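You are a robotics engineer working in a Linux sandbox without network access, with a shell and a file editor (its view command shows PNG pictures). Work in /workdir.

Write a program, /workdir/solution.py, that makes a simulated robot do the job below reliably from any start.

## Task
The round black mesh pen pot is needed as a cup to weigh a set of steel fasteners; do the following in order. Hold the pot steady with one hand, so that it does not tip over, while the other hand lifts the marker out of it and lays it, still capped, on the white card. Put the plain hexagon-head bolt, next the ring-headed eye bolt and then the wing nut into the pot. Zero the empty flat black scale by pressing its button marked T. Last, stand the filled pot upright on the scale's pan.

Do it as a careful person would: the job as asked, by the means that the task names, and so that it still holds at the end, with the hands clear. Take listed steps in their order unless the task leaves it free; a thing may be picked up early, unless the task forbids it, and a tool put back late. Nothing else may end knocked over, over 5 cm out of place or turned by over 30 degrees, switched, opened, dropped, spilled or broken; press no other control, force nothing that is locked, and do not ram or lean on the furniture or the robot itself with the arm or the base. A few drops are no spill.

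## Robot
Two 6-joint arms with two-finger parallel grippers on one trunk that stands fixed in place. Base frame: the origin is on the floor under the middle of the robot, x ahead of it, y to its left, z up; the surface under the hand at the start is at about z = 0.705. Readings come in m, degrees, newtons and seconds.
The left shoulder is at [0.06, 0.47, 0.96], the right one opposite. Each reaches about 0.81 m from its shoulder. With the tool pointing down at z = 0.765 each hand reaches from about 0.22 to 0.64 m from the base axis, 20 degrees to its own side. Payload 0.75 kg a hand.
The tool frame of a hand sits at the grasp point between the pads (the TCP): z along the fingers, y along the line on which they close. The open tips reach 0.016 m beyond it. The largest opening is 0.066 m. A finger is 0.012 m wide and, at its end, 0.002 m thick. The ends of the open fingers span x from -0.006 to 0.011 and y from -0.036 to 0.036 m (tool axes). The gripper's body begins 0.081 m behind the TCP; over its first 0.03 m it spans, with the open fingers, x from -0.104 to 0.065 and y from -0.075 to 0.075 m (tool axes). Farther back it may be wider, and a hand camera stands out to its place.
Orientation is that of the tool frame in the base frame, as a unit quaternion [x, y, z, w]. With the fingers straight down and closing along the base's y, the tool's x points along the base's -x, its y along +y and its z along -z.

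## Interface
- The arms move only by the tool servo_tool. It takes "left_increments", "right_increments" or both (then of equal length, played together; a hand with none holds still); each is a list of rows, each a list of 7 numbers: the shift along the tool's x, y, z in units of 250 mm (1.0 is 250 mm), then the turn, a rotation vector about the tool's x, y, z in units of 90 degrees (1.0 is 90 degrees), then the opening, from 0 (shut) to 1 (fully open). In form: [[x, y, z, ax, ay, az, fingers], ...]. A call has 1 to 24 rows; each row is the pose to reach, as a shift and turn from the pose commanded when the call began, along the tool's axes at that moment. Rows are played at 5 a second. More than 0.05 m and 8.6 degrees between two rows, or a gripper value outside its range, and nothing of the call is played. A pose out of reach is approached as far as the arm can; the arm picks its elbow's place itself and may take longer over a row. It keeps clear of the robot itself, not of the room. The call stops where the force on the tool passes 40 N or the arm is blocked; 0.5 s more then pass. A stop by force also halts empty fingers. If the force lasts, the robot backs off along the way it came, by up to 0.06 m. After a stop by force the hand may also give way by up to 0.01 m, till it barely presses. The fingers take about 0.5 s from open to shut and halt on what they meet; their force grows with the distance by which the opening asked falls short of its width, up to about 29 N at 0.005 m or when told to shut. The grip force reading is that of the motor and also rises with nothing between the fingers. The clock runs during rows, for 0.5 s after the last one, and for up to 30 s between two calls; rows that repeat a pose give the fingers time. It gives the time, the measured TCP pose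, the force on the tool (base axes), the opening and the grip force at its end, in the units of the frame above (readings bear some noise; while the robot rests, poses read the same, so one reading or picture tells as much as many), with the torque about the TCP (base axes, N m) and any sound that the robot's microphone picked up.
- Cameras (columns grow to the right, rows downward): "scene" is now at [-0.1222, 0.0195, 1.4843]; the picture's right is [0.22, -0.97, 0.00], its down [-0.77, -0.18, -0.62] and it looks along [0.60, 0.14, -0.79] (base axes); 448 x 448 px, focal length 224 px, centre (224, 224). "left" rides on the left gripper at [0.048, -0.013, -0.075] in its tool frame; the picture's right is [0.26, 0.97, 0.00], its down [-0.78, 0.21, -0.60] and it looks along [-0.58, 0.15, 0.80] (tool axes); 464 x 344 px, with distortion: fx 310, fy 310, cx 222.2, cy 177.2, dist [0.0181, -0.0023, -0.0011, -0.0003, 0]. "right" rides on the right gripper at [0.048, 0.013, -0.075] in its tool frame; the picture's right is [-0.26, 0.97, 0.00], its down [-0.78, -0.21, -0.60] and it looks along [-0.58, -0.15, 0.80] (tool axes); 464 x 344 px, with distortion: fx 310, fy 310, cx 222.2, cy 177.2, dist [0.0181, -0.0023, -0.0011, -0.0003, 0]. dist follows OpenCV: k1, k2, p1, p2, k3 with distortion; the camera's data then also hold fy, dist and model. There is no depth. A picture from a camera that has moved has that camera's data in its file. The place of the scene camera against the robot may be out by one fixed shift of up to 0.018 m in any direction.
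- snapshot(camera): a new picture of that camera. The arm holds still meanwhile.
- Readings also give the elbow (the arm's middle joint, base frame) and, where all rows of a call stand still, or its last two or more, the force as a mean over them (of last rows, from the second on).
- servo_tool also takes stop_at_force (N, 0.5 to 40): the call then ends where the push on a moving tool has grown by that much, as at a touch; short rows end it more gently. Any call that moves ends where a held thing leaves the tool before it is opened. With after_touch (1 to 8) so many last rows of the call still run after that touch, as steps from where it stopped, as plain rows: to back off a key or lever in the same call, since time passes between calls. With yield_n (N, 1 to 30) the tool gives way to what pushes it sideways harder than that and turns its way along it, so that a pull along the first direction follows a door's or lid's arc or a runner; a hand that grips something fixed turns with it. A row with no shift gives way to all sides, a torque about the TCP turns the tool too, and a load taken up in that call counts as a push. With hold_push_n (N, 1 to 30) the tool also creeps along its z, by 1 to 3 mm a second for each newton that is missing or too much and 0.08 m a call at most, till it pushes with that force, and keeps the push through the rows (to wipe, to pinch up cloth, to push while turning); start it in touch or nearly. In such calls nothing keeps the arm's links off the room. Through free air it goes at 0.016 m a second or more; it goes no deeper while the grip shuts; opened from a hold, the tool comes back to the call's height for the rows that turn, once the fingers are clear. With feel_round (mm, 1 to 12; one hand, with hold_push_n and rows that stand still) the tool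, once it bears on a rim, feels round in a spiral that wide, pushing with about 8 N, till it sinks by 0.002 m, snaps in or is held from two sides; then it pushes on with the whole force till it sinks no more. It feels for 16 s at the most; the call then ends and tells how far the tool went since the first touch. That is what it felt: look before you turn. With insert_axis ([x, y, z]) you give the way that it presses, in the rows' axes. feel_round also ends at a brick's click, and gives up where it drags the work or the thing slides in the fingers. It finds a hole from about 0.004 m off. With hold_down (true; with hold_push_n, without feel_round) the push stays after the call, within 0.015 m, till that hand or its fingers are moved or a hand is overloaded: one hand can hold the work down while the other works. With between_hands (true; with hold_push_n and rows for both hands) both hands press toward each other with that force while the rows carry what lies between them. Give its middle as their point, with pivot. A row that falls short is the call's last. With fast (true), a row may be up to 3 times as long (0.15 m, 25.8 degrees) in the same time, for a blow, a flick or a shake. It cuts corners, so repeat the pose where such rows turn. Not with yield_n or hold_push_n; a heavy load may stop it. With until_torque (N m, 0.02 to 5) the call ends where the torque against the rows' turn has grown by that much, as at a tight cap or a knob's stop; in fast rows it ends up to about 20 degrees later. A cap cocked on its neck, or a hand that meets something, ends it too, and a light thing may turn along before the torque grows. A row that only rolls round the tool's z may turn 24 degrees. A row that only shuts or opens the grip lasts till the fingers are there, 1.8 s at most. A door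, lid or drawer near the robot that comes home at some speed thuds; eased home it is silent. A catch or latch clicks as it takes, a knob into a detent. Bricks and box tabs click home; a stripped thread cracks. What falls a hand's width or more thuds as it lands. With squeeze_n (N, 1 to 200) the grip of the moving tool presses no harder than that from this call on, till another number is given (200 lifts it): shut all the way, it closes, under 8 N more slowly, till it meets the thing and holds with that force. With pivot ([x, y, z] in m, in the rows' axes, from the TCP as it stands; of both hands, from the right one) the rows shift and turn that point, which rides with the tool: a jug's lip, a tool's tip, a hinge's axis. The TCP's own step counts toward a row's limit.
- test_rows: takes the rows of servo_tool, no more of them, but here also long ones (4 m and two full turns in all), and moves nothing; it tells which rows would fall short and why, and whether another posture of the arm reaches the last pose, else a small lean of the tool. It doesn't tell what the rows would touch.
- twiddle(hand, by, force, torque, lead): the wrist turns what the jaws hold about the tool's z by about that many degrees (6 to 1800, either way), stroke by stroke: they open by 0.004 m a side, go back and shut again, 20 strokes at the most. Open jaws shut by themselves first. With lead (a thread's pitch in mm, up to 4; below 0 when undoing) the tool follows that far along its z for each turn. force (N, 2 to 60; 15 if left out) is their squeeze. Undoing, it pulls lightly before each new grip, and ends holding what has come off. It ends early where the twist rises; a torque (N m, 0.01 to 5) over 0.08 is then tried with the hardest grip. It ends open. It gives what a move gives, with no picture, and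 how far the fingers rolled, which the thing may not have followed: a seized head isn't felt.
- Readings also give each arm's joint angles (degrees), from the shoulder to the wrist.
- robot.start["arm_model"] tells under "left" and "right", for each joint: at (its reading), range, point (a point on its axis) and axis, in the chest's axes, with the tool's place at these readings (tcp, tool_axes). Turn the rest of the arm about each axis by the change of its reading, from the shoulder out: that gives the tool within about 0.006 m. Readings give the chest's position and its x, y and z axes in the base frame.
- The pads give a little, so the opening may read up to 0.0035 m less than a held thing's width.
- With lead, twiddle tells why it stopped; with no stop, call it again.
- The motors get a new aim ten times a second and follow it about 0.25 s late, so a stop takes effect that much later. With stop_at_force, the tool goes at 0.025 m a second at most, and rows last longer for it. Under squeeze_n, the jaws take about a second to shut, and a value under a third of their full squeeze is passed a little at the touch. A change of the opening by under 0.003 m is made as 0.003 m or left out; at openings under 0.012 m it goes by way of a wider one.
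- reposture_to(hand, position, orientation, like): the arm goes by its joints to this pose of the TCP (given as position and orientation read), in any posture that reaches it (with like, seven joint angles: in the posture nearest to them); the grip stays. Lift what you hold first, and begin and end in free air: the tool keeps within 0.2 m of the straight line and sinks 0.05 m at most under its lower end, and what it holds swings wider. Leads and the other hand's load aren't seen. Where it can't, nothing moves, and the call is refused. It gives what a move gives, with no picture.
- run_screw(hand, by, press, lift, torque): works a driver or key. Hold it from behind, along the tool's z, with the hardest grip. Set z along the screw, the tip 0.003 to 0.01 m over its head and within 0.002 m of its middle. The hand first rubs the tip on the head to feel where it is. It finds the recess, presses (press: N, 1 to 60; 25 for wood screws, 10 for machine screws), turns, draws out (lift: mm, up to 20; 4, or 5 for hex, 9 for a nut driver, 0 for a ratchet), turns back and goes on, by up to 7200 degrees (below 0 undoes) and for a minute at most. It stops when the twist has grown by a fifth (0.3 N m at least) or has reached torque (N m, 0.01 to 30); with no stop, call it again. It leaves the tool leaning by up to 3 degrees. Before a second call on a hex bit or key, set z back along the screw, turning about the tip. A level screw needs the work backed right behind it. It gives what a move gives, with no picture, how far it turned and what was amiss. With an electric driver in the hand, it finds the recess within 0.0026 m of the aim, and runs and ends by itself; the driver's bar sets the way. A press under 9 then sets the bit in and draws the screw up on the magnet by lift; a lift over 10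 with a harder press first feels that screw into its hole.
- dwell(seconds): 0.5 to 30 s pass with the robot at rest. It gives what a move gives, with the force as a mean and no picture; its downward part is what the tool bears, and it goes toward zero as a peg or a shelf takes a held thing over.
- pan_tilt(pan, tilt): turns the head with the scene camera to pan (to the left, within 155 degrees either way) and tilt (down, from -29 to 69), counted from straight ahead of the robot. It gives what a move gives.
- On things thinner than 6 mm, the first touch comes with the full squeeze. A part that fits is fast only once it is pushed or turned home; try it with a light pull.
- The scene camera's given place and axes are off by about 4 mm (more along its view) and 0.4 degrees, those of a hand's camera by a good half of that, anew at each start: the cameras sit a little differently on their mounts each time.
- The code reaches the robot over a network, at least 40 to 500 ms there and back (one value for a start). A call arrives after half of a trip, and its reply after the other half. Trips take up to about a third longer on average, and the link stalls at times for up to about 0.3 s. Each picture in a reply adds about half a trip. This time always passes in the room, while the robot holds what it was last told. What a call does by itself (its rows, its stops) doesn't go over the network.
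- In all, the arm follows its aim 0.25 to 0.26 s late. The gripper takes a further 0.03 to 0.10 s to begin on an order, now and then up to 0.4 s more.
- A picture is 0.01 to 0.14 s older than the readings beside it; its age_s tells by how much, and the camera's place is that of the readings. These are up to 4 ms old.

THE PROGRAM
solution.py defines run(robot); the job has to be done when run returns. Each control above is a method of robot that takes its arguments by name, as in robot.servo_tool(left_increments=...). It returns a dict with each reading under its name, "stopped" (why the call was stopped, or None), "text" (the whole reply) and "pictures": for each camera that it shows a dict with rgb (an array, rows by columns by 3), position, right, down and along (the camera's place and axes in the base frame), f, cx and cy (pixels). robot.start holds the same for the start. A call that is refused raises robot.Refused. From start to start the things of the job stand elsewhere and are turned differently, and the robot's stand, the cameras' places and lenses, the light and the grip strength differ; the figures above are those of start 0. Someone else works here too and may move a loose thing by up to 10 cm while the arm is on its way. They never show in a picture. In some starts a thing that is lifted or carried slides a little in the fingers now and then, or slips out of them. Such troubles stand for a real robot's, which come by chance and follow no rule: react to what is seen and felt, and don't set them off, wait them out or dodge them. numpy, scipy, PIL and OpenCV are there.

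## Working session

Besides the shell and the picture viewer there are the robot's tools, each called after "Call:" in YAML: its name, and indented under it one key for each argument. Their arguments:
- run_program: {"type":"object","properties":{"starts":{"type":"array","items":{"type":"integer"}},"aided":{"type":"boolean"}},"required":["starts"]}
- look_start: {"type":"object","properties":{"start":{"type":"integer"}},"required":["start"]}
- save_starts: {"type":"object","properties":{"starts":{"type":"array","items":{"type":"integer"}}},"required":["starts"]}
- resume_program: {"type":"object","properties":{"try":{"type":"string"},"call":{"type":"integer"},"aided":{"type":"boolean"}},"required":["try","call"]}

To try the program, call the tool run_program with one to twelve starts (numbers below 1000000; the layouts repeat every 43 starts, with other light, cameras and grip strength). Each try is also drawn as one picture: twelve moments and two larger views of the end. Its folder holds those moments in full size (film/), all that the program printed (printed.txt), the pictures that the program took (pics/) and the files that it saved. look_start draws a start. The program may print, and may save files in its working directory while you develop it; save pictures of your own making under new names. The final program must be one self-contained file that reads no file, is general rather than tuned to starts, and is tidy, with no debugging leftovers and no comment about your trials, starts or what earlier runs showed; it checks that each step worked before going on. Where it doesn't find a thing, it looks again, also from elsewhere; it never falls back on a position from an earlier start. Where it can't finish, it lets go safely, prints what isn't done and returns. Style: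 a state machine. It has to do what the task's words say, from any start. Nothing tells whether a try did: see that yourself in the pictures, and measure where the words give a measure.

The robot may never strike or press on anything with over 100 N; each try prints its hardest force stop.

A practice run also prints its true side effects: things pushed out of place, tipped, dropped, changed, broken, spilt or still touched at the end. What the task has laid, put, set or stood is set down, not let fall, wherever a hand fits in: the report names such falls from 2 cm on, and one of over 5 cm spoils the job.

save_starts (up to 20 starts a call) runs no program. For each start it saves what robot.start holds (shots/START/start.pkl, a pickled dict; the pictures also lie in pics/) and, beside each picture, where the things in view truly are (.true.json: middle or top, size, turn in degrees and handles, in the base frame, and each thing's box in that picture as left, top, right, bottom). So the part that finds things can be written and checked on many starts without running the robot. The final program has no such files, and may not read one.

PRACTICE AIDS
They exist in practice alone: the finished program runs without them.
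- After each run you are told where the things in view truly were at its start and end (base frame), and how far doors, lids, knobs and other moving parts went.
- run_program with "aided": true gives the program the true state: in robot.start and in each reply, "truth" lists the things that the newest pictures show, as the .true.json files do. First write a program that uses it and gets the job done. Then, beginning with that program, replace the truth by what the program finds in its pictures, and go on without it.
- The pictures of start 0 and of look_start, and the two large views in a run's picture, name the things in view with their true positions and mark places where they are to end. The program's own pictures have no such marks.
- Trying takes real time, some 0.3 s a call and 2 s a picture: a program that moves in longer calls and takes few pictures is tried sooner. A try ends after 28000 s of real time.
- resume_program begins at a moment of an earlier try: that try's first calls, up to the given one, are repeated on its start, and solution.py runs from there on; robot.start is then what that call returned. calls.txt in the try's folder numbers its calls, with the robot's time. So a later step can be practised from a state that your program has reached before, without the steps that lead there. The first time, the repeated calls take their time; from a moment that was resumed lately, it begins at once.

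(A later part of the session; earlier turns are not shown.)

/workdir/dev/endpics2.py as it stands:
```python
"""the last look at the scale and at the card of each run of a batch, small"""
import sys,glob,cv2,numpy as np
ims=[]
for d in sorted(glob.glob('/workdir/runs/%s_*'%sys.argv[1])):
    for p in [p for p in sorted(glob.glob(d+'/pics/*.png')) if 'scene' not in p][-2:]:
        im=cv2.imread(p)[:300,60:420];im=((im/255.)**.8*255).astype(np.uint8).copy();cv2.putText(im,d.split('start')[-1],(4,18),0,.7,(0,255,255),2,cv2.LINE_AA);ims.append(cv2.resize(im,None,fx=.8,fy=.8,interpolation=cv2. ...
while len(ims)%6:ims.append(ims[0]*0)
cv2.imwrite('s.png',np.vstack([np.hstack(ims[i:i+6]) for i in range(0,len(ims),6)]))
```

View /workdir/dev/s.png

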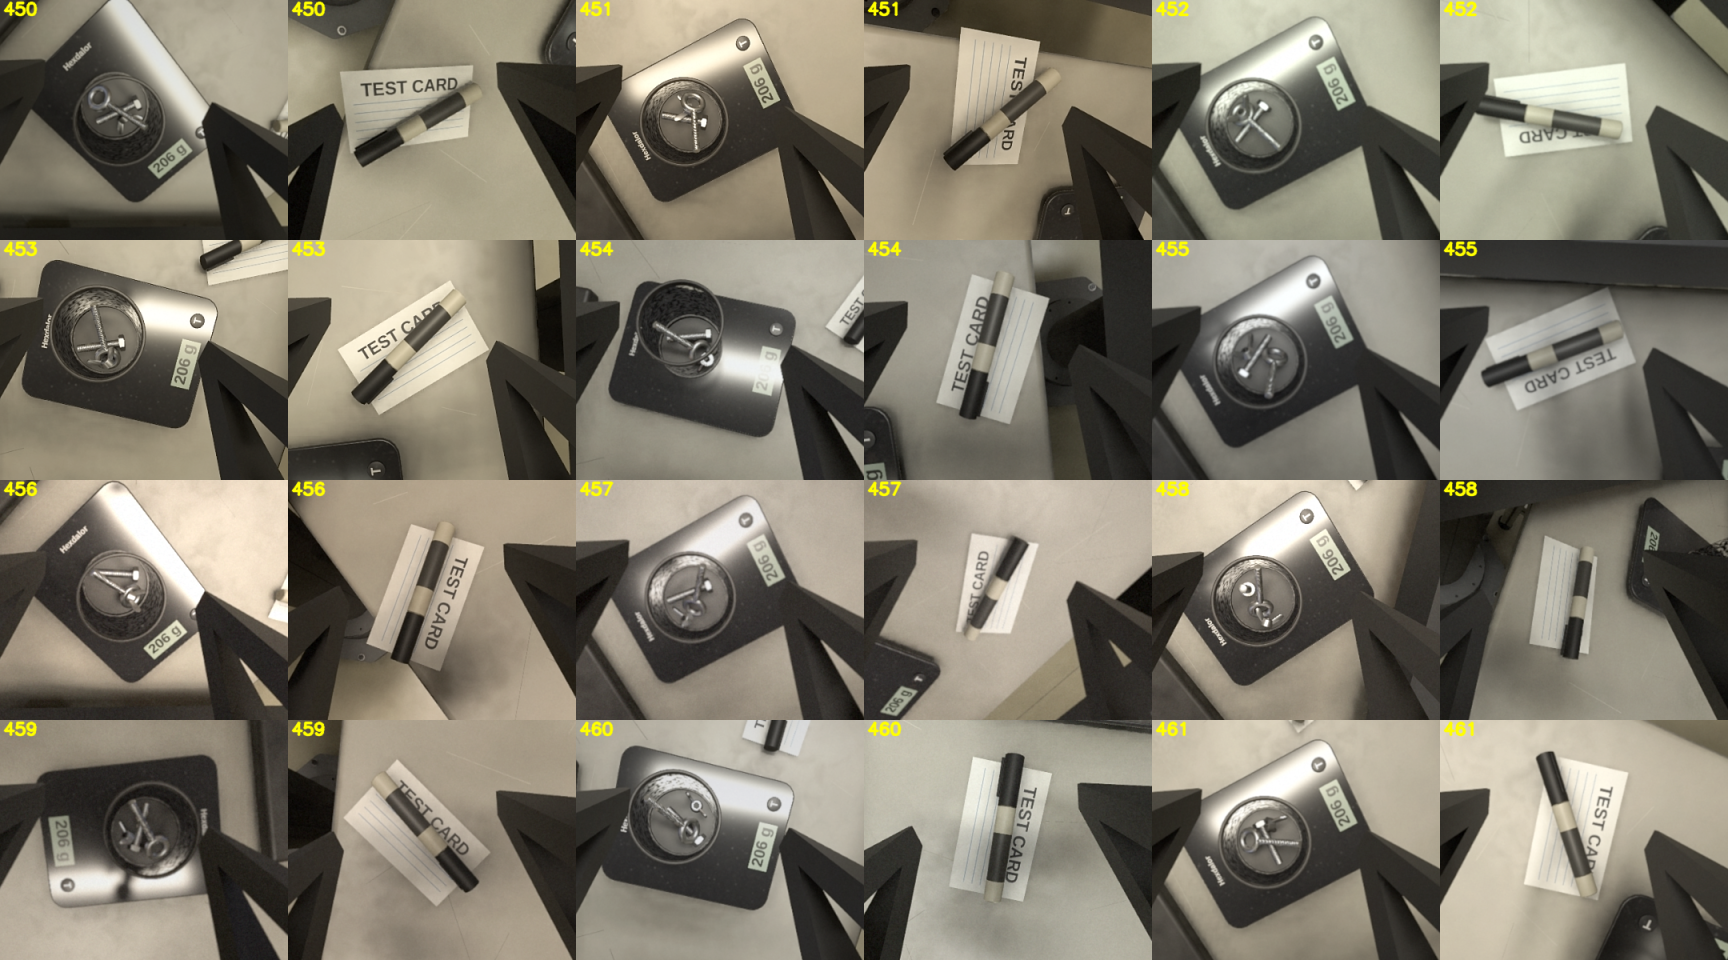

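Call:
run_program:
  starts: [462,463,464,466,467,468,469,470,471,472,473,474]

```text
start 462: the program ran to its end; ended at 534 s after 232 calls; force stops 0; side effects: none; picture: runs/048_start462/film.png
truly, at the start (base frame, m): pen pot middle [0.495, 0.071, 0.754], turned -45.0 degrees; marker middle [0.487, 0.063, 0.768], turned -135.0 degrees; test card middle [0.32, -0.107, 0.706], turned 128.0 degrees; bolt middle [0.552, -0.139, 0.714], turned 150.0 degrees; eye bolt middle [0.461, -0.059, 0.709], turned 19.0 degrees; wing nut middle [0.479, 0.251, 0.715], turned -166.0 degrees; parts scale pan top [0.324, 0.225, 0.723], turned -45.0 degrees; marker cap middle [0.473, 0.049, 0.816], turned -135.0 degrees; parts scale middle [0.311, 0.212, 0.714], turned -45.0 degrees
truly, at the end (base frame, m): pen pot middle [0.325, 0.224, 0.772], turned -44.0 degrees; marker middle [0.314, -0.103, 0.716], turned -138.0 degrees; test card middle [0.325, -0.101, 0.706], turned 131.0 degrees; bolt middle [0.325, 0.224, 0.736], turned 34.0 degrees; eye bolt middle [0.326, 0.226, 0.754], turned -57.0 degrees; wing nut middle [0.303, 0.229, 0.74], turned -46.0 degrees; parts scale tare button middle [0.289, 0.113, 0.724], slid to -0.0 (shut 0.0, open 0.002); parts scale pan top [0.324, 0.225, 0.723], turned -45.0 degrees; laptop space key middle [0.355, 0.561, 0.738], slid to -0.0 (shut 0.0, open 0.002); laptop middle [0.385, 0.553, 0.725], turned -42.0 degrees; laptop enter key middle [0.482, 0.497, 0.738], slid to -0.0 (shut 0.0, open 0.002); laptop lid middle [0.533, 0.671, 0.872], turned to 110.2 degrees (shut 0.0, open 110.0); parts scale middle [0.311, 0.212, 0.714], turned -45.0 degrees
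truly, parts that move: laptop space key slides from 0 (shut) to 2 (open) mm: -0 at the start, -0 to -0 on the way, -0 at the end; laptop enter key slides from 0 (shut) to 2 (open) mm: -0 at the start, -0 to -0 on the way, -0 at the end; laptop lid turns from 0 (shut) to 110 (open) degrees: 110.2 at the start, 110.2 to 110.2 on the way, 110.2 at the end; parts scale tare button slides from 0 (shut) to 2 (open) mm: -0 at the start, -0 to 2 on the way, -0 at the end; scanner power key slides from 0 (shut) to 2 (open) mm: -0 at the start, -0 to -0 on the way, -0 at the end; scanner scan key slides from 0 (shut) to 2 (open) mm: -0 at the start, -0 to -0 on the way, -0 at the end; battery latch turns from 0 (shut) to 90 (open) degrees: 0 at the start, 0 to 0 on the way, 0 at the end; laptop power key slides from 0 (shut) to 2 (open) mm: -0 at the start, -0 to -0 on the way, -0 at the end
The job is done.

start 463: the program ran to its end; ended at 600 s after 272 calls; force stops 0; side effects: none; picture: runs/048_start463/film.png
truly, at the start (base frame, m): pen pot middle [0.45, 0.05, 0.754], turned -90.0 degrees; test card middle [0.255, 0.103, 0.706], turned -123.0 degrees; bolt middle [0.247, -0.024, 0.714], turned 7.0 degrees; eye bolt middle [0.484, -0.049, 0.709], turned 62.0 degrees; parts scale pan top [0.438, 0.28, 0.723], turned -90.0 degrees; parts scale middle [0.42, 0.28, 0.714], turned -90.0 degrees; scanner power key middle [0.498, -0.211, 0.775], slid to -0.0 (shut 0.0, open 0.002); scanner scan key middle [0.538, -0.211, 0.775], slid to -0.0 (shut 0.0, open 0.002); laptop space key middle [0.698, 0.495, 0.738], slid to -0.0 (shut 0.0, open 0.002); laptop enter key middle [0.742, 0.36, 0.738], slid to -0.0 (shut 0.0, open 0.002); laptop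 middle [0.714, 0.468, 0.725], turned -87.0 degrees
truly, at the end (base frame, m): pen pot middle [0.436, 0.281, 0.772], turned -105.0 degrees; marker middle [0.253, 0.098, 0.716], turned -34.0 degrees; test card middle [0.256, 0.104, 0.706], turned -123.0 degrees; parts scale tare button middle [0.334, 0.225, 0.724], slid to -0.0 (shut 0.0, open 0.002); parts scale pan top [0.438, 0.28, 0.723], turned -90.0 degrees; parts scale middle [0.42, 0.28, 0.714], turned -90.0 degrees; scanner power key middle [0.498, -0.211, 0.775], slid to -0.0 (shut 0.0, open 0.002); lens shutter middle [0.607, -0.376, 0.742], slid to 0.0 (shut 0.0, open 0.034); marker cap middle [0.281, 0.142, 0.716], turned -34.0 degrees
truly, parts that move: scanner power key slides from 0 (shut) to 2 (open) mm: -0 at the start, -0 to -0 on the way, -0 at the end; scanner scan key slides from 0 (shut) to 2 (open) mm: -0 at the start, -0 to -0 on the way, -0 at the end; laptop space key slides from 0 (shut) to 2 (open) mm: -0 at the start, -0 to -0 on the way, -0 at the end; laptop enter key slides from 0 (shut) to 2 (open) mm: -0 at the start, -0 to -0 on the way, -0 at the end; parts scale tare button slides from 0 (shut) to 2 (open) mm: -0 at the start, -0 to 2 on the way, -0 at the end; battery latch turns from 0 (shut) to 90 (open) degrees: 0 at the start, 0 to 0 on the way, 0 at the end; laptop lid turns from 0 (shut) to 110 (open) degrees: 110.2 at the start, 110.2 to 110.2 on the way, 110.2 at the end; lens shutter slides from 0 (shut) to 34 (open) mm: 0 at the start, 0 to 0 on the way, 0 at the end
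The job is done.

start 464: the program ran to its end; ended at 603 s after 253 calls; force stops 0; side effects: none; picture: runs/048_start464/film.png
truly, at the start (base frame, m): pen pot middle [0.4, 0.0, 0.754], turned -90.0 degrees; marker middle [0.389, 0.0, 0.768], turned -180.0 degrees; test card middle [0.249, 0.018, 0.706], turned 74.0 degrees; bolt middle [0.343, -0.145, 0.714], turned 49.0 degrees; eye bolt middle [0.449, -0.115, 0.709], turned -154.0 degrees; wing nut middle [0.62, 0.089, 0.715], turned 165.0 degrees; parts scale pan top [0.388, 0.23, 0.723], turned -90.0 degrees; marker cap middle [0.369, 0.0, 0.816], turned -180.0 degrees; parts scale middle [0.37, 0.23, 0.714], turned -90.0 degrees; scanner power key middle [0.448, -0.261, 0.775], slid to -0.0 (shut 0.0, open 0.002); scanner scan key middle [0.488, -0.261, 0.775], slid to -0.0 (shut 0.0, open 0.002); battery latch middle [0.655, -0.256, 0.811], turned to 0.0 degrees (shut 0.0, open 90.0); red scanner panel middle [0.57, -0.301, 0.755], turned -90.0 degrees
truly, at the end (base frame, m): pen pot middle [0.387, 0.231, 0.772], turned -99.0 degrees; marker middle [0.25, 0.011, 0.716], turned -29.0 degrees; test card middle [0.249, 0.017, 0.706], turned 74.0 degrees; parts scale tare button middle [0.284, 0.175, 0.724], slid to -0.0 (shut 0.0, open 0.002); parts scale pan top [0.388, 0.23, 0.723], turned -90.0 degrees; scanner power key middle [0.448, -0.261, 0.775], slid to -0.0 (shut 0.0, open 0.002); scanner scan key middle [0.488, -0.261, 0.775], slid to -0.0 (shut 0.0, open 0.002); lens shutter middle [0.557, -0.426, 0.742], slid to 0.0 (shut 0.0, open 0.034); parts scale middle [0.37, 0.23, 0.714], turned -90.0 degrees; red scanner panel middle [0.57, -0.301, 0.755], turned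 -90.0 degrees
truly, parts that move: scanner power key slides from 0 (shut) to 2 (open) mm: -0 at the start, -0 to -0 on the way, -0 at the end; scanner scan key slides from 0 (shut) to 2 (open) mm: -0 at the start, -0 to -0 on the way, -0 at the end; battery latch turns from 0 (shut) to 90 (open) degrees: 0 at the start, 0 to 0 on the way, 0 at the end; laptop space key slides from 0 (shut) to 2 (open) mm: -0 at the start, -0 to -0 on the way, -0 at the end; laptop enter key slides from 0 (shut) to 2 (open) mm: -0 at the start, -0 to -0 on the way, -0 at the end; parts scale tare button slides from 0 (shut) to 2 (open) mm: -0 at the start, -0 to 2 on the way, -0 at the end; laptop lid turns from 0 (shut) to 110 (open) degrees: 110.2 at the start, 110.2 to 110.2 on the way, 110.2 at the end; lens shutter slides from 0 (shut) to 34 (open) mm: 0 at the start, 0 to 0 on the way, 0 at the end
INSERT_FASTENER: the pot is not seen in its place
The job is done.

start 466: the program ran to its end; ended at 591 s after 235 calls; force stops 0; side effects: none; picture: runs/048_start466/film.png
truly, at the start (base frame, m): pen pot middle [0.495, 0.071, 0.754], turned -45.0 degrees; marker middle [0.487, 0.063, 0.768], turned -135.0 degrees; test card middle [0.291, -0.056, 0.706], turned 40.0 degrees; bolt middle [0.441, -0.193, 0.714], turned 89.0 degrees; eye bolt middle [0.596, -0.139, 0.709], turned 91.0 degrees; wing nut middle [0.552, 0.164, 0.715], turned -177.0 degrees; parts scale pan top [0.324, 0.225, 0.723], turned -45.0 degrees; parts scale middle [0.311, 0.212, 0.714], turned -45.0 degrees; scanner power key middle [0.713, -0.08, 0.775], slid to -0.0 (shut 0.0, open 0.002); scanner scan key middle [0.742, -0.052, 0.775], slid to -0.0 (shut 0.0, open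 0.002)
truly, at the end (base frame, m): pen pot middle [0.324, 0.223, 0.772], turned -40.0 degrees; marker middle [0.282, -0.05, 0.716], turned 180.0 degrees; test card middle [0.291, -0.055, 0.706], turned 40.0 degrees; bolt middle [0.324, 0.234, 0.753], turned 115.0 degrees; eye bolt middle [0.325, 0.222, 0.755], turned -157.0 degrees; wing nut middle [0.298, 0.227, 0.738], turned -102.0 degrees; parts scale tare button middle [0.289, 0.112, 0.724], slid to -0.0 (shut 0.0, open 0.002); parts scale pan top [0.324, 0.225, 0.723], turned -45.0 degrees; laptop space key middle [0.355, 0.561, 0.738], slid to -0.0 (shut 0.0, open 0.002); laptop middle [0.386, 0.553, 0.725], turned -42.0 degrees; laptop lid middle [0.533, 0.671, 0.872], turned to 110.2 degrees (shut 0.0, open 110.0); parts scale middle [0.311, 0.212, 0.714], turned -45.0 degrees
truly, parts that move: scanner power key slides from 0 (shut) to 2 (open) mm: -0 at the start, -0 to -0 on the way, -0 at the end; scanner scan key slides from 0 (shut) to 2 (open) mm: -0 at the start, -0 to -0 on the way, -0 at the end; laptop space key slides from 0 (shut) to 2 (open) mm: -0 at the start, -0 to -0 on the way, -0 at the end; laptop lid turns from 0 (shut) to 110 (open) degrees: 110.2 at the start, 110.2 to 110.2 on the way, 110.2 at the end; parts scale tare button slides from 0 (shut) to 2 (open) mm: -0 at the start, -0 to 2 on the way, -0 at the end; laptop enter key slides from 0 (shut) to 2 (open) mm: -0 at the start, -0 to -0 on the way, -0 at the end; laptop power key slides from 0 (shut) to 2 (open) mm: -0 at the start, -0 to -0 on the way, -0 at the end; laptop escape key slides from 0 (shut) to 2 (open) mm: -0 at the start, -0 to -0 on the way, -0 at the end
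The job is done.

start 467: the program ran to its end; ended at 487 s after 217 calls; force stops 0; side effects: none; picture: runs/048_start467/film.png
truly, at the start (base frame, m): pen pot middle [0.4, 0.05, 0.754], turned -90.0 degrees; marker middle [0.389, 0.05, 0.768], turned -180.0 degrees; test card middle [0.276, 0.058, 0.706], turned -123.0 degrees; eye bolt middle [0.338, -0.148, 0.709], turned -72.0 degrees; wing nut middle [0.456, 0.131, 0.715], turned 48.0 degrees; parts scale pan top [0.388, 0.28, 0.723], turned -90.0 degrees; marker cap middle [0.369, 0.05, 0.816], turned -180.0 degrees; scanner power key middle [0.448, -0.211, 0.775], slid to -0.0 (shut 0.0, open 0.002); scanner scan key middle [0.488, -0.211, 0.775], slid to -0.0 (shut 0.0, open 0.002); battery latch middle [0.655, -0.206, 0.811], turned to 0.0 degrees (shut 0.0, open 90.0); red scanner panel middle [0.57, -0.251, 0.755], turned -90.0 degrees; parts scale middle [0.37, 0.28, 0.714], turned -90.0 degrees; battery pack middle [0.675, -0.206, 0.789], turned -90.0 degrees
truly, at the end (base frame, m): pen pot middle [0.386, 0.279, 0.772], turned -93.0 degrees; marker middle [0.269, 0.06, 0.716], turned -33.0 degrees; test card middle [0.269, 0.063, 0.706], turned -122.0 degrees; parts scale tare button middle [0.284, 0.225, 0.724], slid to -0.0 (shut 0.0, open 0.002); parts scale pan top [0.388, 0.28, 0.723], turned -90.0 degrees; parts scale middle [0.37, 0.28, 0.714], turned -90.0 degrees; scanner power key middle [0.448, -0.211, 0.775], slid to -0.0 (shut 0.0, open 0.002); scanner scan key middle [0.488, -0.211, 0.775], slid to -0.0 (shut 0.0, open 0.002); lens shutter middle [0.557, -0.376, 0.742], slid to 0.0 (shut 0.0, open 0.034); red scanner panel middle [0.57, -0.251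, 0.755], turned -90.0 degrees
truly, parts that move: scanner power key slides from 0 (shut) to 2 (open) mm: -0 at the start, -0 to -0 on the way, -0 at the end; scanner scan key slides from 0 (shut) to 2 (open) mm: -0 at the start, -0 to -0 on the way, -0 at the end; battery latch turns from 0 (shut) to 90 (open) degrees: 0 at the start, 0 to 0 on the way, 0 at the end; parts scale tare button slides from 0 (shut) to 2 (open) mm: -0 at the start, -0 to 2 on the way, -0 at the end; laptop space key slides from 0 (shut) to 2 (open) mm: -0 at the start, -0 to -0 on the way, -0 at the end; laptop lid turns from 0 (shut) to 110 (open) degrees: 110.2 at the start, 110.2 to 110.2 on the way, 110.2 at the end; laptop power key slides from 0 (shut) to 2 (open) mm: -0 at the start, -0 to -0 on the way, -0 at the end; lens shutter slides from 0 (shut) to 34 (open) mm: 0 at the start, 0 to 0 on the way, 0 at the end
The job is done.

start 468: the program ran to its end; ended at 510 s after 236 calls; force stops 0; side effects: none; picture: runs/048_start468/film.png
truly, at the start (base frame, m): pen pot middle [0.45, 0.0, 0.754], turned -90.0 degrees; marker middle [0.439, 0.0, 0.768], turned -180.0 degrees; test card middle [0.287, 0.035, 0.706], turned 152.0 degrees; bolt middle [0.349, -0.179, 0.714], turned 74.0 degrees; eye bolt middle [0.443, -0.132, 0.709], turned -18.0 degrees; parts scale pan top [0.438, 0.23, 0.723], turned -90.0 degrees; parts scale middle [0.42, 0.23, 0.714], turned -90.0 degrees; scanner power key middle [0.498, -0.261, 0.775], slid to -0.0 (shut 0.0, open 0.002); scanner scan key middle [0.538, -0.261, 0.775], slid to -0.0 (shut 0.0, open 0.002)
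truly, at the end (base frame, m): pen pot middle [0.437, 0.231, 0.772], turned -87.0 degrees; marker middle [0.28, 0.04, 0.716], turned 33.0 degrees; test card middle [0.287, 0.036, 0.706], turned 152.0 degrees; eye bolt middle [0.442, 0.234, 0.759], turned -3.0 degrees; parts scale pan top [0.438, 0.23, 0.723], turned -90.0 degrees; scanner power key middle [0.498, -0.261, 0.775], slid to -0.0 (shut 0.0, open 0.002); scanner scan key middle [0.538, -0.261, 0.775], slid to -0.0 (shut 0.0, open 0.002); parts scale middle [0.42, 0.23, 0.714], turned -90.0 degrees; lens shutter middle [0.607, -0.426, 0.742], slid to 0.0 (shut 0.0, open 0.034)
truly, parts that move: scanner power key slides from 0 (shut) to 2 (open) mm: -0 at the start, -0 to -0 on the way, -0 at the end; scanner scan key slides from 0 (shut) to 2 (open) mm: -0 at the start, -0 to -0 on the way, -0 at the end; parts scale tare button slides from 0 (shut) to 2 (open) mm: -0 at the start, -0 to 2 on the way, -0 at the end; laptop enter key slides from 0 (shut) to 2 (open) mm: -0 at the start, -0 to -0 on the way, -0 at the end; battery latch turns from 0 (shut) to 90 (open) degrees: 0 at the start, 0 to 0 on the way, 0 at the end; laptop space key slides from 0 (shut) to 2 (open) mm: -0 at the start, -0 to -0 on the way, -0 at the end; laptop lid turns from 0 (shut) to 110 (open) degrees: 110.2 at the start, 110.2 to 110.2 on the way, 110.2 at the end; lens shutter slides from 0 (shut) to 34 (open) mm: 0 at the start, 0 to 0 on the way, 0 at the end
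INSERT_FASTENER: the pot is not seen in its place
The job is done.

start 469: the program ran to its end; ended at 520 s after 222 calls; force stops 0; side effects: none; picture: runs/048_start469/film.png
truly, at the start (base frame, m): pen pot middle [0.45, 0.05, 0.754], turned -90.0 degrees; marker middle [0.439, 0.05, 0.768], turned -180.0 degrees; test card middle [0.246, 0.032, 0.706], turned -91.0 degrees; bolt middle [0.257, -0.161, 0.714], turned -42.0 degrees; eye bolt middle [0.411, -0.059, 0.709], turned -123.0 degrees; wing nut middle [0.565, 0.116, 0.715], turned -68.0 degrees; parts scale pan top [0.438, 0.28, 0.723], turned -90.0 degrees; parts scale middle [0.42, 0.28, 0.714], turned -90.0 degrees; scanner power key middle [0.498, -0.211, 0.775], slid to -0.0 (shut 0.0, open 0.002); scanner scan key middle [0.538, -0.211, 0.775], slid to -0.0 (shut 0.0, open 0.002)
truly, at the end (base frame, m): pen pot middle [0.437, 0.28, 0.772], turned -93.0 degrees; marker middle [0.246, 0.042, 0.716], turned 13.0 degrees; test card middle [0.249, 0.036, 0.706], turned -92.0 degrees; eye bolt middle [0.433, 0.283, 0.754], turned 39.0 degrees; parts scale tare button middle [0.334, 0.225, 0.724], slid to -0.0 (shut 0.0, open 0.002); parts scale middle [0.42, 0.28, 0.714], turned -90.0 degrees; scanner power key middle [0.498, -0.211, 0.775], slid to -0.0 (shut 0.0, open 0.002); scanner scan key middle [0.538, -0.211, 0.775], slid to -0.0 (shut 0.0, open 0.002); lens shutter middle [0.607, -0.376, 0.742], slid to 0.0 (shut 0.0, open 0.034)
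truly, parts that move: scanner power key slides from 0 (shut) to 2 (open) mm: -0 at the start, -0 to -0 on the way, -0 at the end; scanner scan key slides from 0 (shut) to 2 (open) mm: -0 at the start, -0 to -0 on the way, -0 at the end; parts scale tare button slides from 0 (shut) to 2 (open) mm: -0 at the start, -0 to 2 on the way, -0 at the end; battery latch turns from 0 (shut) to 90 (open) degrees: 0 at the start, 0 to 0 on the way, 0 at the end; laptop space key slides from 0 (shut) to 2 (open) mm: -0 at the start, -0 to -0 on the way, -0 at the end; laptop lid turns from 0 (shut) to 110 (open) degrees: 110.2 at the start, 110.2 to 110.2 on the way, 110.2 at the end; laptop enter key slides from 0 (shut) to 2 (open) mm: -0 at the start, -0 to -0 on the way, -0 at the end; lens shutter slides from 0 (shut) to 34 (open) mm: 0 at the start, 0 to 0 on the way, 0 at the end
The job is done.

start 470: the program ran to its end; ended at 552 s after 234 calls; force stops 0; side effects: none; picture: runs/048_start470/film.png
truly, at the start (base frame, m): pen pot middle [0.495, 0.071, 0.754], turned -45.0 degrees; marker middle [0.487, 0.063, 0.768], turned -135.0 degrees; test card middle [0.375, -0.05, 0.706], turned 111.0 degrees; bolt middle [0.54, -0.136, 0.714], turned 60.0 degrees; eye bolt middle [0.589, -0.18, 0.709], turned -167.0 degrees; wing nut middle [0.644, 0.182, 0.715], turned -68.0 degrees; parts scale pan top [0.324, 0.225, 0.723], turned -45.0 degrees; marker cap middle [0.473, 0.049, 0.816], turned -135.0 degrees; parts scale middle [0.311, 0.212, 0.714], turned -45.0 degrees; laptop enter key middle [0.483, 0.496, 0.738], slid to -0.0 (shut 0.0, open 0.002)
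truly, at the end (base frame, m): pen pot middle [0.325, 0.226, 0.772], turned -38.0 degrees; marker middle [0.366, -0.05, 0.716], turned -155.0 degrees; test card middle [0.376, -0.048, 0.706], turned 111.0 degrees; bolt middle [0.322, 0.237, 0.732], turned 18.0 degrees; eye bolt middle [0.33, 0.225, 0.754], turned 92.0 degrees; wing nut middle [0.31, 0.214, 0.737], turned 74.0 degrees; parts scale tare button middle [0.289, 0.112, 0.724], slid to -0.0 (shut 0.0, open 0.002); parts scale pan top [0.324, 0.225, 0.723], turned -45.0 degrees; laptop space key middle [0.355, 0.561, 0.738], slid to -0.0 (shut 0.0, open 0.002); laptop middle [0.386, 0.553, 0.725], turned -42.0 degrees; laptop enter key middle [0.483, 0.496, 0.738], slid to -0.0 (shut 0.0, open 0.002); laptop lid middle [0.533, 0.671, 0.872], turned to 110.2 degrees (shut 0.0, open 110.0); parts scale middle [0.311, 0.212, 0.714], turned -45.0 degrees
truly, parts that move: laptop enter key slides from 0 (shut) to 2 (open) mm: -0 at the start, -0 to -0 on the way, -0 at the end; laptop space key slides from 0 (shut) to 2 (open) mm: -0 at the start, -0 to -0 on the way, -0 at the end; laptop lid turns from 0 (shut) to 110 (open) degrees: 110.2 at the start, 110.2 to 110.2 on the way, 110.2 at the end; parts scale tare button slides from 0 (shut) to 2 (open) mm: -0 at the start, -0 to 2 on the way, -0 at the end; scanner power key slides from 0 (shut) to 2 (open) mm: -0 at the start, -0 to -0 on the way, -0 at the end; scanner scan key slides from 0 (shut) to 2 (open) mm: -0 at the start, -0 to -0 on the way, -0 at the end; battery latch turns from 0 (shut) to 90 (open) degrees: 0 at the start, 0 to 0 on the way, 0 at the end; laptop power key slides from 0 (shut) to 2 (open) mm: -0 at the start, -0 to -0 on the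 way, -0 at the end
The job is done.

start 471: the program ran to its end; ended at 528 s after 242 calls; force stops 0; side effects: none; picture: runs/048_start471/film.png
truly, at the start (base frame, m): pen pot middle [0.45, 0.05, 0.754], turned -90.0 degrees; marker middle [0.439, 0.05, 0.768], turned -180.0 degrees; test card middle [0.315, 0.084, 0.706], turned 173.0 degrees; eye bolt middle [0.378, -0.057, 0.709], turned -60.0 degrees; parts scale pan top [0.438, 0.28, 0.723], turned -90.0 degrees; marker cap middle [0.419, 0.05, 0.816], turned -180.0 degrees; scanner power key middle [0.498, -0.211, 0.775], slid to -0.0 (shut 0.0, open 0.002); scanner scan key middle [0.538, -0.211, 0.775], slid to -0.0 (shut 0.0, open 0.002); parts scale middle [0.42, 0.28, 0.714], turned -90.0 degrees; red scanner panel middle [0.62, -0.251, 0.755], turned -90.0 degrees; battery latch middle [0.705, -0.206, 0.811], turned to 0.0 degrees (shut 0.0, open 90.0)
truly, at the end (base frame, m): pen pot middle [0.437, 0.279, 0.772], turned -87.0 degrees; marker middle [0.309, 0.092, 0.716], turned 54.0 degrees; test card middle [0.314, 0.083, 0.706], turned 172.0 degrees; parts scale tare button middle [0.334, 0.225, 0.724], slid to -0.0 (shut 0.0, open 0.002); parts scale pan top [0.438, 0.28, 0.723], turned -90.0 degrees; parts scale middle [0.42, 0.28, 0.714], turned -90.0 degrees; scanner power key middle [0.498, -0.211, 0.775], slid to -0.0 (shut 0.0, open 0.002); scanner scan key middle [0.538, -0.211, 0.775], slid to -0.0 (shut 0.0, open 0.002); lens shutter middle [0.607, -0.376, 0.742], slid to 0.0 (shut 0.0, open 0.034)
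truly, parts that move: scanner power key slides from 0 (shut) to 2 (open) mm: -0 at the start, -0 to -0 on the way, -0 at the end; scanner scan key slides from 0 (shut) to 2 (open) mm: -0 at the start, -0 to -0 on the way, -0 at the end; battery latch turns from 0 (shut) to 90 (open) degrees: 0 at the start, 0 to 0 on the way, 0 at the end; parts scale tare button slides from 0 (shut) to 2 (open) mm: -0 at the start, -0 to 2 on the way, -0 at the end; laptop space key slides from 0 (shut) to 2 (open) mm: -0 at the start, -0 to -0 on the way, -0 at the end; laptop escape key slides from 0 (shut) to 2 (open) mm: -0 at the start, -0 to -0 on the way, -0 at the end; laptop lid turns from 0 (shut) to 110 (open) degrees: 110.2 at the start, 110.2 to 110.2 on the way, 110.2 at the end; laptop enter key slides from 0 (shut) to 2 (open) mm: -0 at the start, -0 to -0 on the way, -0 at the end
WEIGH_POT: the left arm has stopped: stopped in row 19 (left hand): the held thing left the tool; the commanded pose is now the measured one
The job is done.

start 472: the program ran to its end; ended at 522 s after 238 calls; force stops 0; side effects: none; picture: runs/048_start472/film.png
truly, at the start (base frame, m): pen pot middle [0.495, 0.071, 0.754], turned -45.0 degrees; marker middle [0.487, 0.063, 0.768], turned -135.0 degrees; test card middle [0.407, -0.031, 0.706], turned 31.0 degrees; bolt middle [0.611, -0.178, 0.714], turned -58.0 degrees; eye bolt middle [0.489, -0.148, 0.709], turned -178.0 degrees; wing nut middle [0.624, 0.206, 0.715], turned 32.0 degrees; parts scale tare button middle [0.289, 0.113, 0.724], slid to -0.0 (shut 0.0, open 0.002); parts scale pan top [0.324, 0.225, 0.723], turned -45.0 degrees; marker cap middle [0.473, 0.049, 0.816], turned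 -135.0 degrees; parts scale middle [0.311, 0.212, 0.714], turned -45.0 degrees; scanner power key middle [0.714, -0.08, 0.775], slid to -0.0 (shut 0.0, open 0.002)
truly, at the end (base frame, m): pen pot middle [0.328, 0.223, 0.772], turned -39.0 degrees; marker middle [0.413, -0.024, 0.716], turned 125.0 degrees; test card middle [0.41, -0.032, 0.706], turned 34.0 degrees; bolt middle [0.316, 0.227, 0.735], turned 89.0 degrees; eye bolt middle [0.331, 0.225, 0.754], turned 128.0 degrees; wing nut middle [0.333, 0.199, 0.754], turned 150.0 degrees; parts scale tare button middle [0.289, 0.113, 0.724], slid to -0.0 (shut 0.0, open 0.002); parts scale pan top [0.324, 0.225, 0.723], turned -45.0 degrees; laptop space key middle [0.355, 0.561, 0.738], slid to -0.0 (shut 0.0, open 0.002); laptop middle [0.385, 0.553, 0.725], turned -42.0 degrees; laptop lid middle [0.533, 0.671, 0.872], turned to 110.2 degrees (shut 0.0, open 110.0); parts scale middle [0.311, 0.212, 0.714], turned -45.0 degrees
truly, parts that move: parts scale tare button slides from 0 (shut) to 2 (open) mm: -0 at the start, -0 to 2 on the way, -0 at the end; scanner power key slides from 0 (shut) to 2 (open) mm: -0 at the start, -0 to -0 on the way, -0 at the end; laptop space key slides from 0 (shut) to 2 (open) mm: -0 at the start, -0 to -0 on the way, -0 at the end; laptop enter key slides from 0 (shut) to 2 (open) mm: -0 at the start, -0 to -0 on the way, -0 at the end; laptop lid turns from 0 (shut) to 110 (open) degrees: 110.2 at the start, 110.2 to 110.2 on the way, 110.2 at the end; scanner scan key slides from 0 (shut) to 2 (open) mm: -0 at the start, -0 to -0 on the way, -0 at the end; battery latch turns from 0 (shut) to 90 (open) degrees: 0 at the start, 0 to 0 on the way, 0 at the end; laptop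 escape key slides from 0 (shut) to 2 (open) mm: -0 at the start, -0 to -0 on the way, -0 at the end
The job is done.

start 473: the program ran to its end; ended at 576 s after 274 calls; force stops 0; side effects: none; picture: runs/048_start473/film.png
truly, at the start (base frame, m): pen pot middle [0.45, 0.05, 0.754], turned -90.0 degrees; marker middle [0.439, 0.05, 0.768], turned -180.0 degrees; test card middle [0.244, 0.064, 0.706], turned -74.0 degrees; bolt middle [0.324, -0.207, 0.714], turned 158.0 degrees; eye bolt middle [0.39, -0.109, 0.709], turned 131.0 degrees; wing nut middle [0.51, 0.132, 0.715], turned -87.0 degrees; parts scale pan top [0.438, 0.28, 0.723], turned -90.0 degrees; marker cap middle [0.419, 0.05, 0.816], turned -180.0 degrees; scanner power key middle [0.498, -0.211, 0.775], slid to -0.0 (shut 0.0, open 0.002); scanner scan key middle [0.538, -0.211, 0.775], slid to -0.0 (shut 0.0, open 0.002); parts scale middle [0.42, 0.28, 0.714], turned -90.0 degrees; battery latch middle [0.705, -0.206, 0.811], turned to 0.0 degrees (shut 0.0, open 90.0); red scanner panel middle [0.62, -0.251, 0.755], turned -90.0 degrees
truly, at the end (base frame, m): pen pot middle [0.434, 0.279, 0.772], turned -95.0 degrees; marker middle [0.246, 0.078, 0.716], turned 25.0 degrees; test card middle [0.246, 0.067, 0.706], turned -74.0 degrees; parts scale tare button middle [0.334, 0.225, 0.724], slid to -0.0 (shut 0.0, open 0.002); parts scale pan top [0.438, 0.28, 0.723], turned -90.0 degrees; parts scale middle [0.42, 0.28, 0.714], turned -90.0 degrees; scanner power key middle [0.498, -0.211, 0.775], slid to -0.0 (shut 0.0, open 0.002); lens shutter middle [0.607, -0.376, 0.742], slid to 0.0 (shut 0.0, open 0.034)
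truly, parts that move: scanner power key slides from 0 (shut) to 2 (open) mm: -0 at the start, -0 to -0 on the way, -0 at the end; scanner scan key slides from 0 (shut) to 2 (open) mm: -0 at the start, -0 to -0 on the way, -0 at the end; battery latch turns from 0 (shut) to 90 (open) degrees: 0 at the start, 0 to 0 on the way, 0 at the end; parts scale tare button slides from 0 (shut) to 2 (open) mm: -0 at the start, -0 to 2 on the way, -0 at the end; laptop space key slides from 0 (shut) to 2 (open) mm: -0 at the start, -0 to -0 on the way, -0 at the end; laptop power key slides from 0 (shut) to 2 (open) mm: -0 at the start, -0 to -0 on the way, -0 at the end; laptop lid turns from 0 (shut) to 110 (open) degrees: 110.2 at the start, 110.2 to 110.2 on the way, 110.2 at the end; laptop enter key slides from 0 (shut) to 2 (open) mm: -0 at the start, -0 to -0 on the way, -0 at the end
PICK_FASTENER: the right arm has stopped: stopped in row 6 (right hand): the held thing left the tool; the commanded pose is now the measured one
The job is done.

start 474: the program ran to its end; ended at 486 s after 220 calls; force stops 0; side effects: none; picture: runs/048_start474/film.png
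truly, at the start (base frame, m): pen pot middle [0.495, 0.071, 0.754], turned -45.0 degrees; marker middle [0.487, 0.063, 0.768], turned -135.0 degrees; test card middle [0.267, -0.021, 0.706], turned 102.0 degrees; bolt middle [0.457, -0.196, 0.714], turned 160.0 degrees; eye bolt middle [0.425, -0.109, 0.709], turned -158.0 degrees; wing nut middle [0.59, 0.139, 0.715], turned -121.0 degrees; parts scale pan top [0.324, 0.225, 0.723], turned -45.0 degrees; marker cap middle [0.473, 0.049, 0.816], turned -135.0 degrees; parts scale middle [0.311, 0.212, 0.714], turned -45.0 degrees; scanner power key middle [0.714, -0.08, 0.775], slid to -0.0 (shut 0.0, open 0.002)
truly, at the end (base frame, m): pen pot middle [0.324, 0.221, 0.772], turned -51.0 degrees; marker middle [0.279, -0.014, 0.716], turned 9.0 degrees; test card middle [0.269, -0.02, 0.706], turned 102.0 degrees; bolt middle [0.329, 0.211, 0.736], turned 32.0 degrees; eye bolt middle [0.323, 0.219, 0.754], turned 132.0 degrees; wing nut middle [0.33, 0.192, 0.75], turned 14.0 degrees; parts scale tare button middle [0.289, 0.113, 0.724], slid to -0.0 (shut 0.0, open 0.002); parts scale pan top [0.324, 0.225, 0.723], turned -45.0 degrees; laptop space key middle [0.355, 0.561, 0.738], slid to -0.0 (shut 0.0, open 0.002); laptop middle [0.385, 0.553, 0.725], turned -42.0 degrees; laptop enter key middle [0.482, 0.497, 0.738], slid to -0.0 (shut 0.0, open 0.002); laptop lid middle [0.533, 0.671, 0.872], turned to 110.2 degrees (shut 0.0, open 110.0); parts scale middle [0.311, 0.212, 0.714], turned -45.0 degrees
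truly, parts that move: scanner power key slides from 0 (shut) to 2 (open) mm: -0 at the start, -0 to -0 on the way, -0 at the end; laptop space key slides from 0 (shut) to 2 (open) mm: -0 at the start, -0 to -0 on the way, -0 at the end; laptop enter key slides from 0 (shut) to 2 (open) mm: -0 at the start, -0 to -0 on the way, -0 at the end; laptop lid turns from 0 (shut) to 110 (open) degrees: 110.2 at the start, 110.2 to 110.2 on the way, 110.2 at the end; parts scale tare button slides from 0 (shut) to 2 (open) mm: -0 at the start, -0 to 2 on the way, -0 at the end; scanner scan key slides from 0 (shut) to 2 (open) mm: -0 at the start, -0 to -0 on the way, -0 at the end; battery latch turns from 0 (shut) to 90 (open) degrees: 0 at the start, 0 to 0 on the way, 0 at the end; laptop power key slides from 0 (shut) to 2 (open) mm: -0 at the start, -0 to -0 on the way, -0 at the end
The job is done.
```

```bash
cd /workdir; grep -n -i -E "truth|open\(|pickle|imwrite|np\.save|debug|start [0-9]|trial|earlier run|TODO|XXX" solution.py | head -20; sed -n 1,60p solution.py
```

```text
"""Weigh three steel fasteners in a mesh pen pot, with two soft arms and their cameras.

The program is a state machine (see Job). It first calibrates each arm and its camera against the
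things on the table, then looks again before every grip and checks every step by sight or by feel.
Lengths are in metres, angles in radians, places in the base frame.
"""
import itertools
from collections import Counter, namedtuple
from contextlib import suppress
from enum import Enum

import cv2
import numpy as np
from scipy.ndimage import distance_transform_edt, gaussian_filter, map_coordinates
from scipy.optimize import least_squares
from scipy.signal import fftconvolve
from scipy.spatial.transform import Rotation

DEG = np.pi / 180
UP = np.array([0.0, 0.0, 1.0])
SIDES = ("left", "right")

# ---------------------------------------------------------------------------------------------
# Sizes of the things and of the robot
# ---------------------------------------------------------------------------------------------

TABLE = 0.705
POT_RADIUS, POT_INSIDE, POT_HEIGHT, POT_FLOOR = 0.040, 0.036, 0.098, 0.003
SCALE_HALF, SCALE_HEIGHT = (0.110, 0.085), 0.018   # the scale's x runs from its display to its back
DISPLAY_AT, DISPLAY_HALF = (-0.086, 0.0), (0.013, 0.031)
BUTTON_AT, BUTTON_HEIGHT = (-0.086, -0.055), 0.021
PAN_AT = (0.018, 0.0)
CARD_HALF, CARD_HEIGHT = (0.0635, 0.038), 0.002
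MARKER_LENGTH, MARKER_RADIUS, LABEL_END = 0.136, 0.009, 0.110

SHOULDER = {"left": np.array([0.06, 0.47, 0.96]), "right": np.array([0.06, -0.47, 0.96])}
UPPER_ARM, UPPER_BEND, FOREARM, HAND = 0.30584, 0.19579, 0.3, 0.1997
JOINT_LOW = np.array([-96, -60, 27, -160, 14, -165]) * DEG   # clear of the stops, of the
JOINT_HIGH = np.array([96, 68, 165, 160, 121, 165]) * DEG    # straight elbow and straight wrist
STRETCHED = 48 * DEG   # with the elbow straighter than this, friction alone can read as a hard push
DECK_FRONT, DECK_TOP = 0.185, 0.835
FULL_OPENING, TIP = 0.066, 0.016

# A shut finger, section by section along the tool's z: z, x from, x to, y from, y to.
FINGER = np.array([[0.016, -0.002, 0.0085, 0.000, 0.003],
                   [0.004, -0.006, 0.011, 0.001, 0.008],
                   [-0.008, -0.010, 0.013, 0.002, 0.013],
                   [-0.020, -0.015, 0.0155, 0.003, 0.018],
                   [-0.032, -0.020, 0.018, 0.004, 0.022],
                   [-0.048, -0.027, 0.023, 0.005, 0.027],
                   [-0.060, -0.034, 0.034, 0.005, 0.029],
                   [-0.079, -0.036, 0.036, 0.005, 0.029]])
FINGER_END = np.array([0.003, 0.0, TIP])
# Edges of a fully open finger that stand out in its own camera's picture: from, to, toward the free side.
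FINGER_EDGES = np.array([[(-0.0025, 0.0334, 0.0131), (-0.0131, 0.0362, -0.0164), (-1, -1, 0)],
                         [(0.0062, 0.0331, 0.0160), (0.0004, 0.0331, 0.0160), (0, -1, 0)],
                         [(0.0087, 0.0372, 0.0131), (0.0124, 0.0452, -0.0056), (1, 0, 1)]])
# The gripper's body as boxes in the tool frame: rail, upper mount, camera, wrist.
BODY = np.array([[[-0.040, -0.078, -0.135], [0.040, 0.078, -0.079]],
                 [[-0.106, -0.030, -0.150], [-0.040, 0.030, -0.079]],
```

```bash
cd /workdir/dev; python3 endpics2.py 048; cat ../runs/048_start471/printed.txt; tail -50 ../runs/048_start471/calls.txt | cut -c1-220
```

```text
WEIGH_POT: the left arm has stopped: stopped in row 19 (left hand): the held thing left the tool; the commanded pose is now the measured one
The job is done.
193 446.6 s servo_tool
194 446.7 s snapshot
195 448.3 s servo_tool
196 450.1 s servo_tool
197 451.2 s servo_tool
198 453.8 s servo_tool
199 455.2 s servo_tool
200 457.8 s servo_tool
201 459.4 s servo_tool
202 464.2 s servo_tool
203 465.6 s servo_tool
204 467.3 s servo_tool
205 468.9 s servo_tool
206 472.5 s servo_tool
207 472.6 s snapshot
208 476.9 s servo_tool
209 478.6 s servo_tool
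210 479.8 s servo_tool
211 479.9 s snapshot
212 480.1 s snapshot
213 481.6 s servo_tool
214 483.4 s servo_tool
215 484.4 s servo_tool
216 487.5 s servo_tool
217 488.9 s servo_tool
218 490.9 s servo_tool
219 492.3 s servo_tool
220 494.4 s servo_tool
221 495.6 s servo_tool
222 495.7 s snapshot
223 497.4 s servo_tool
224 498.6 s servo_tool
225 499.8 s servo_tool
226 501.0 s servo_tool
227 502.2 s servo_tool
228 503.4 s servo_tool
229 504.7 s servo_tool
230 505.9 s servo_tool
231 507.1 s servo_tool
232 508.3 s servo_tool
233 509.5 s servo_tool
234 510.5 s servo_tool
235 512.1 s servo_tool
236 515.4 s servo_tool
237 517.4 s servo_tool
238 520.2 s servo_tool
239 520.4 s snapshot
240 523.9 s servo_tool
241 524.0 s snapshot
242 528.4 s servo_tool
```

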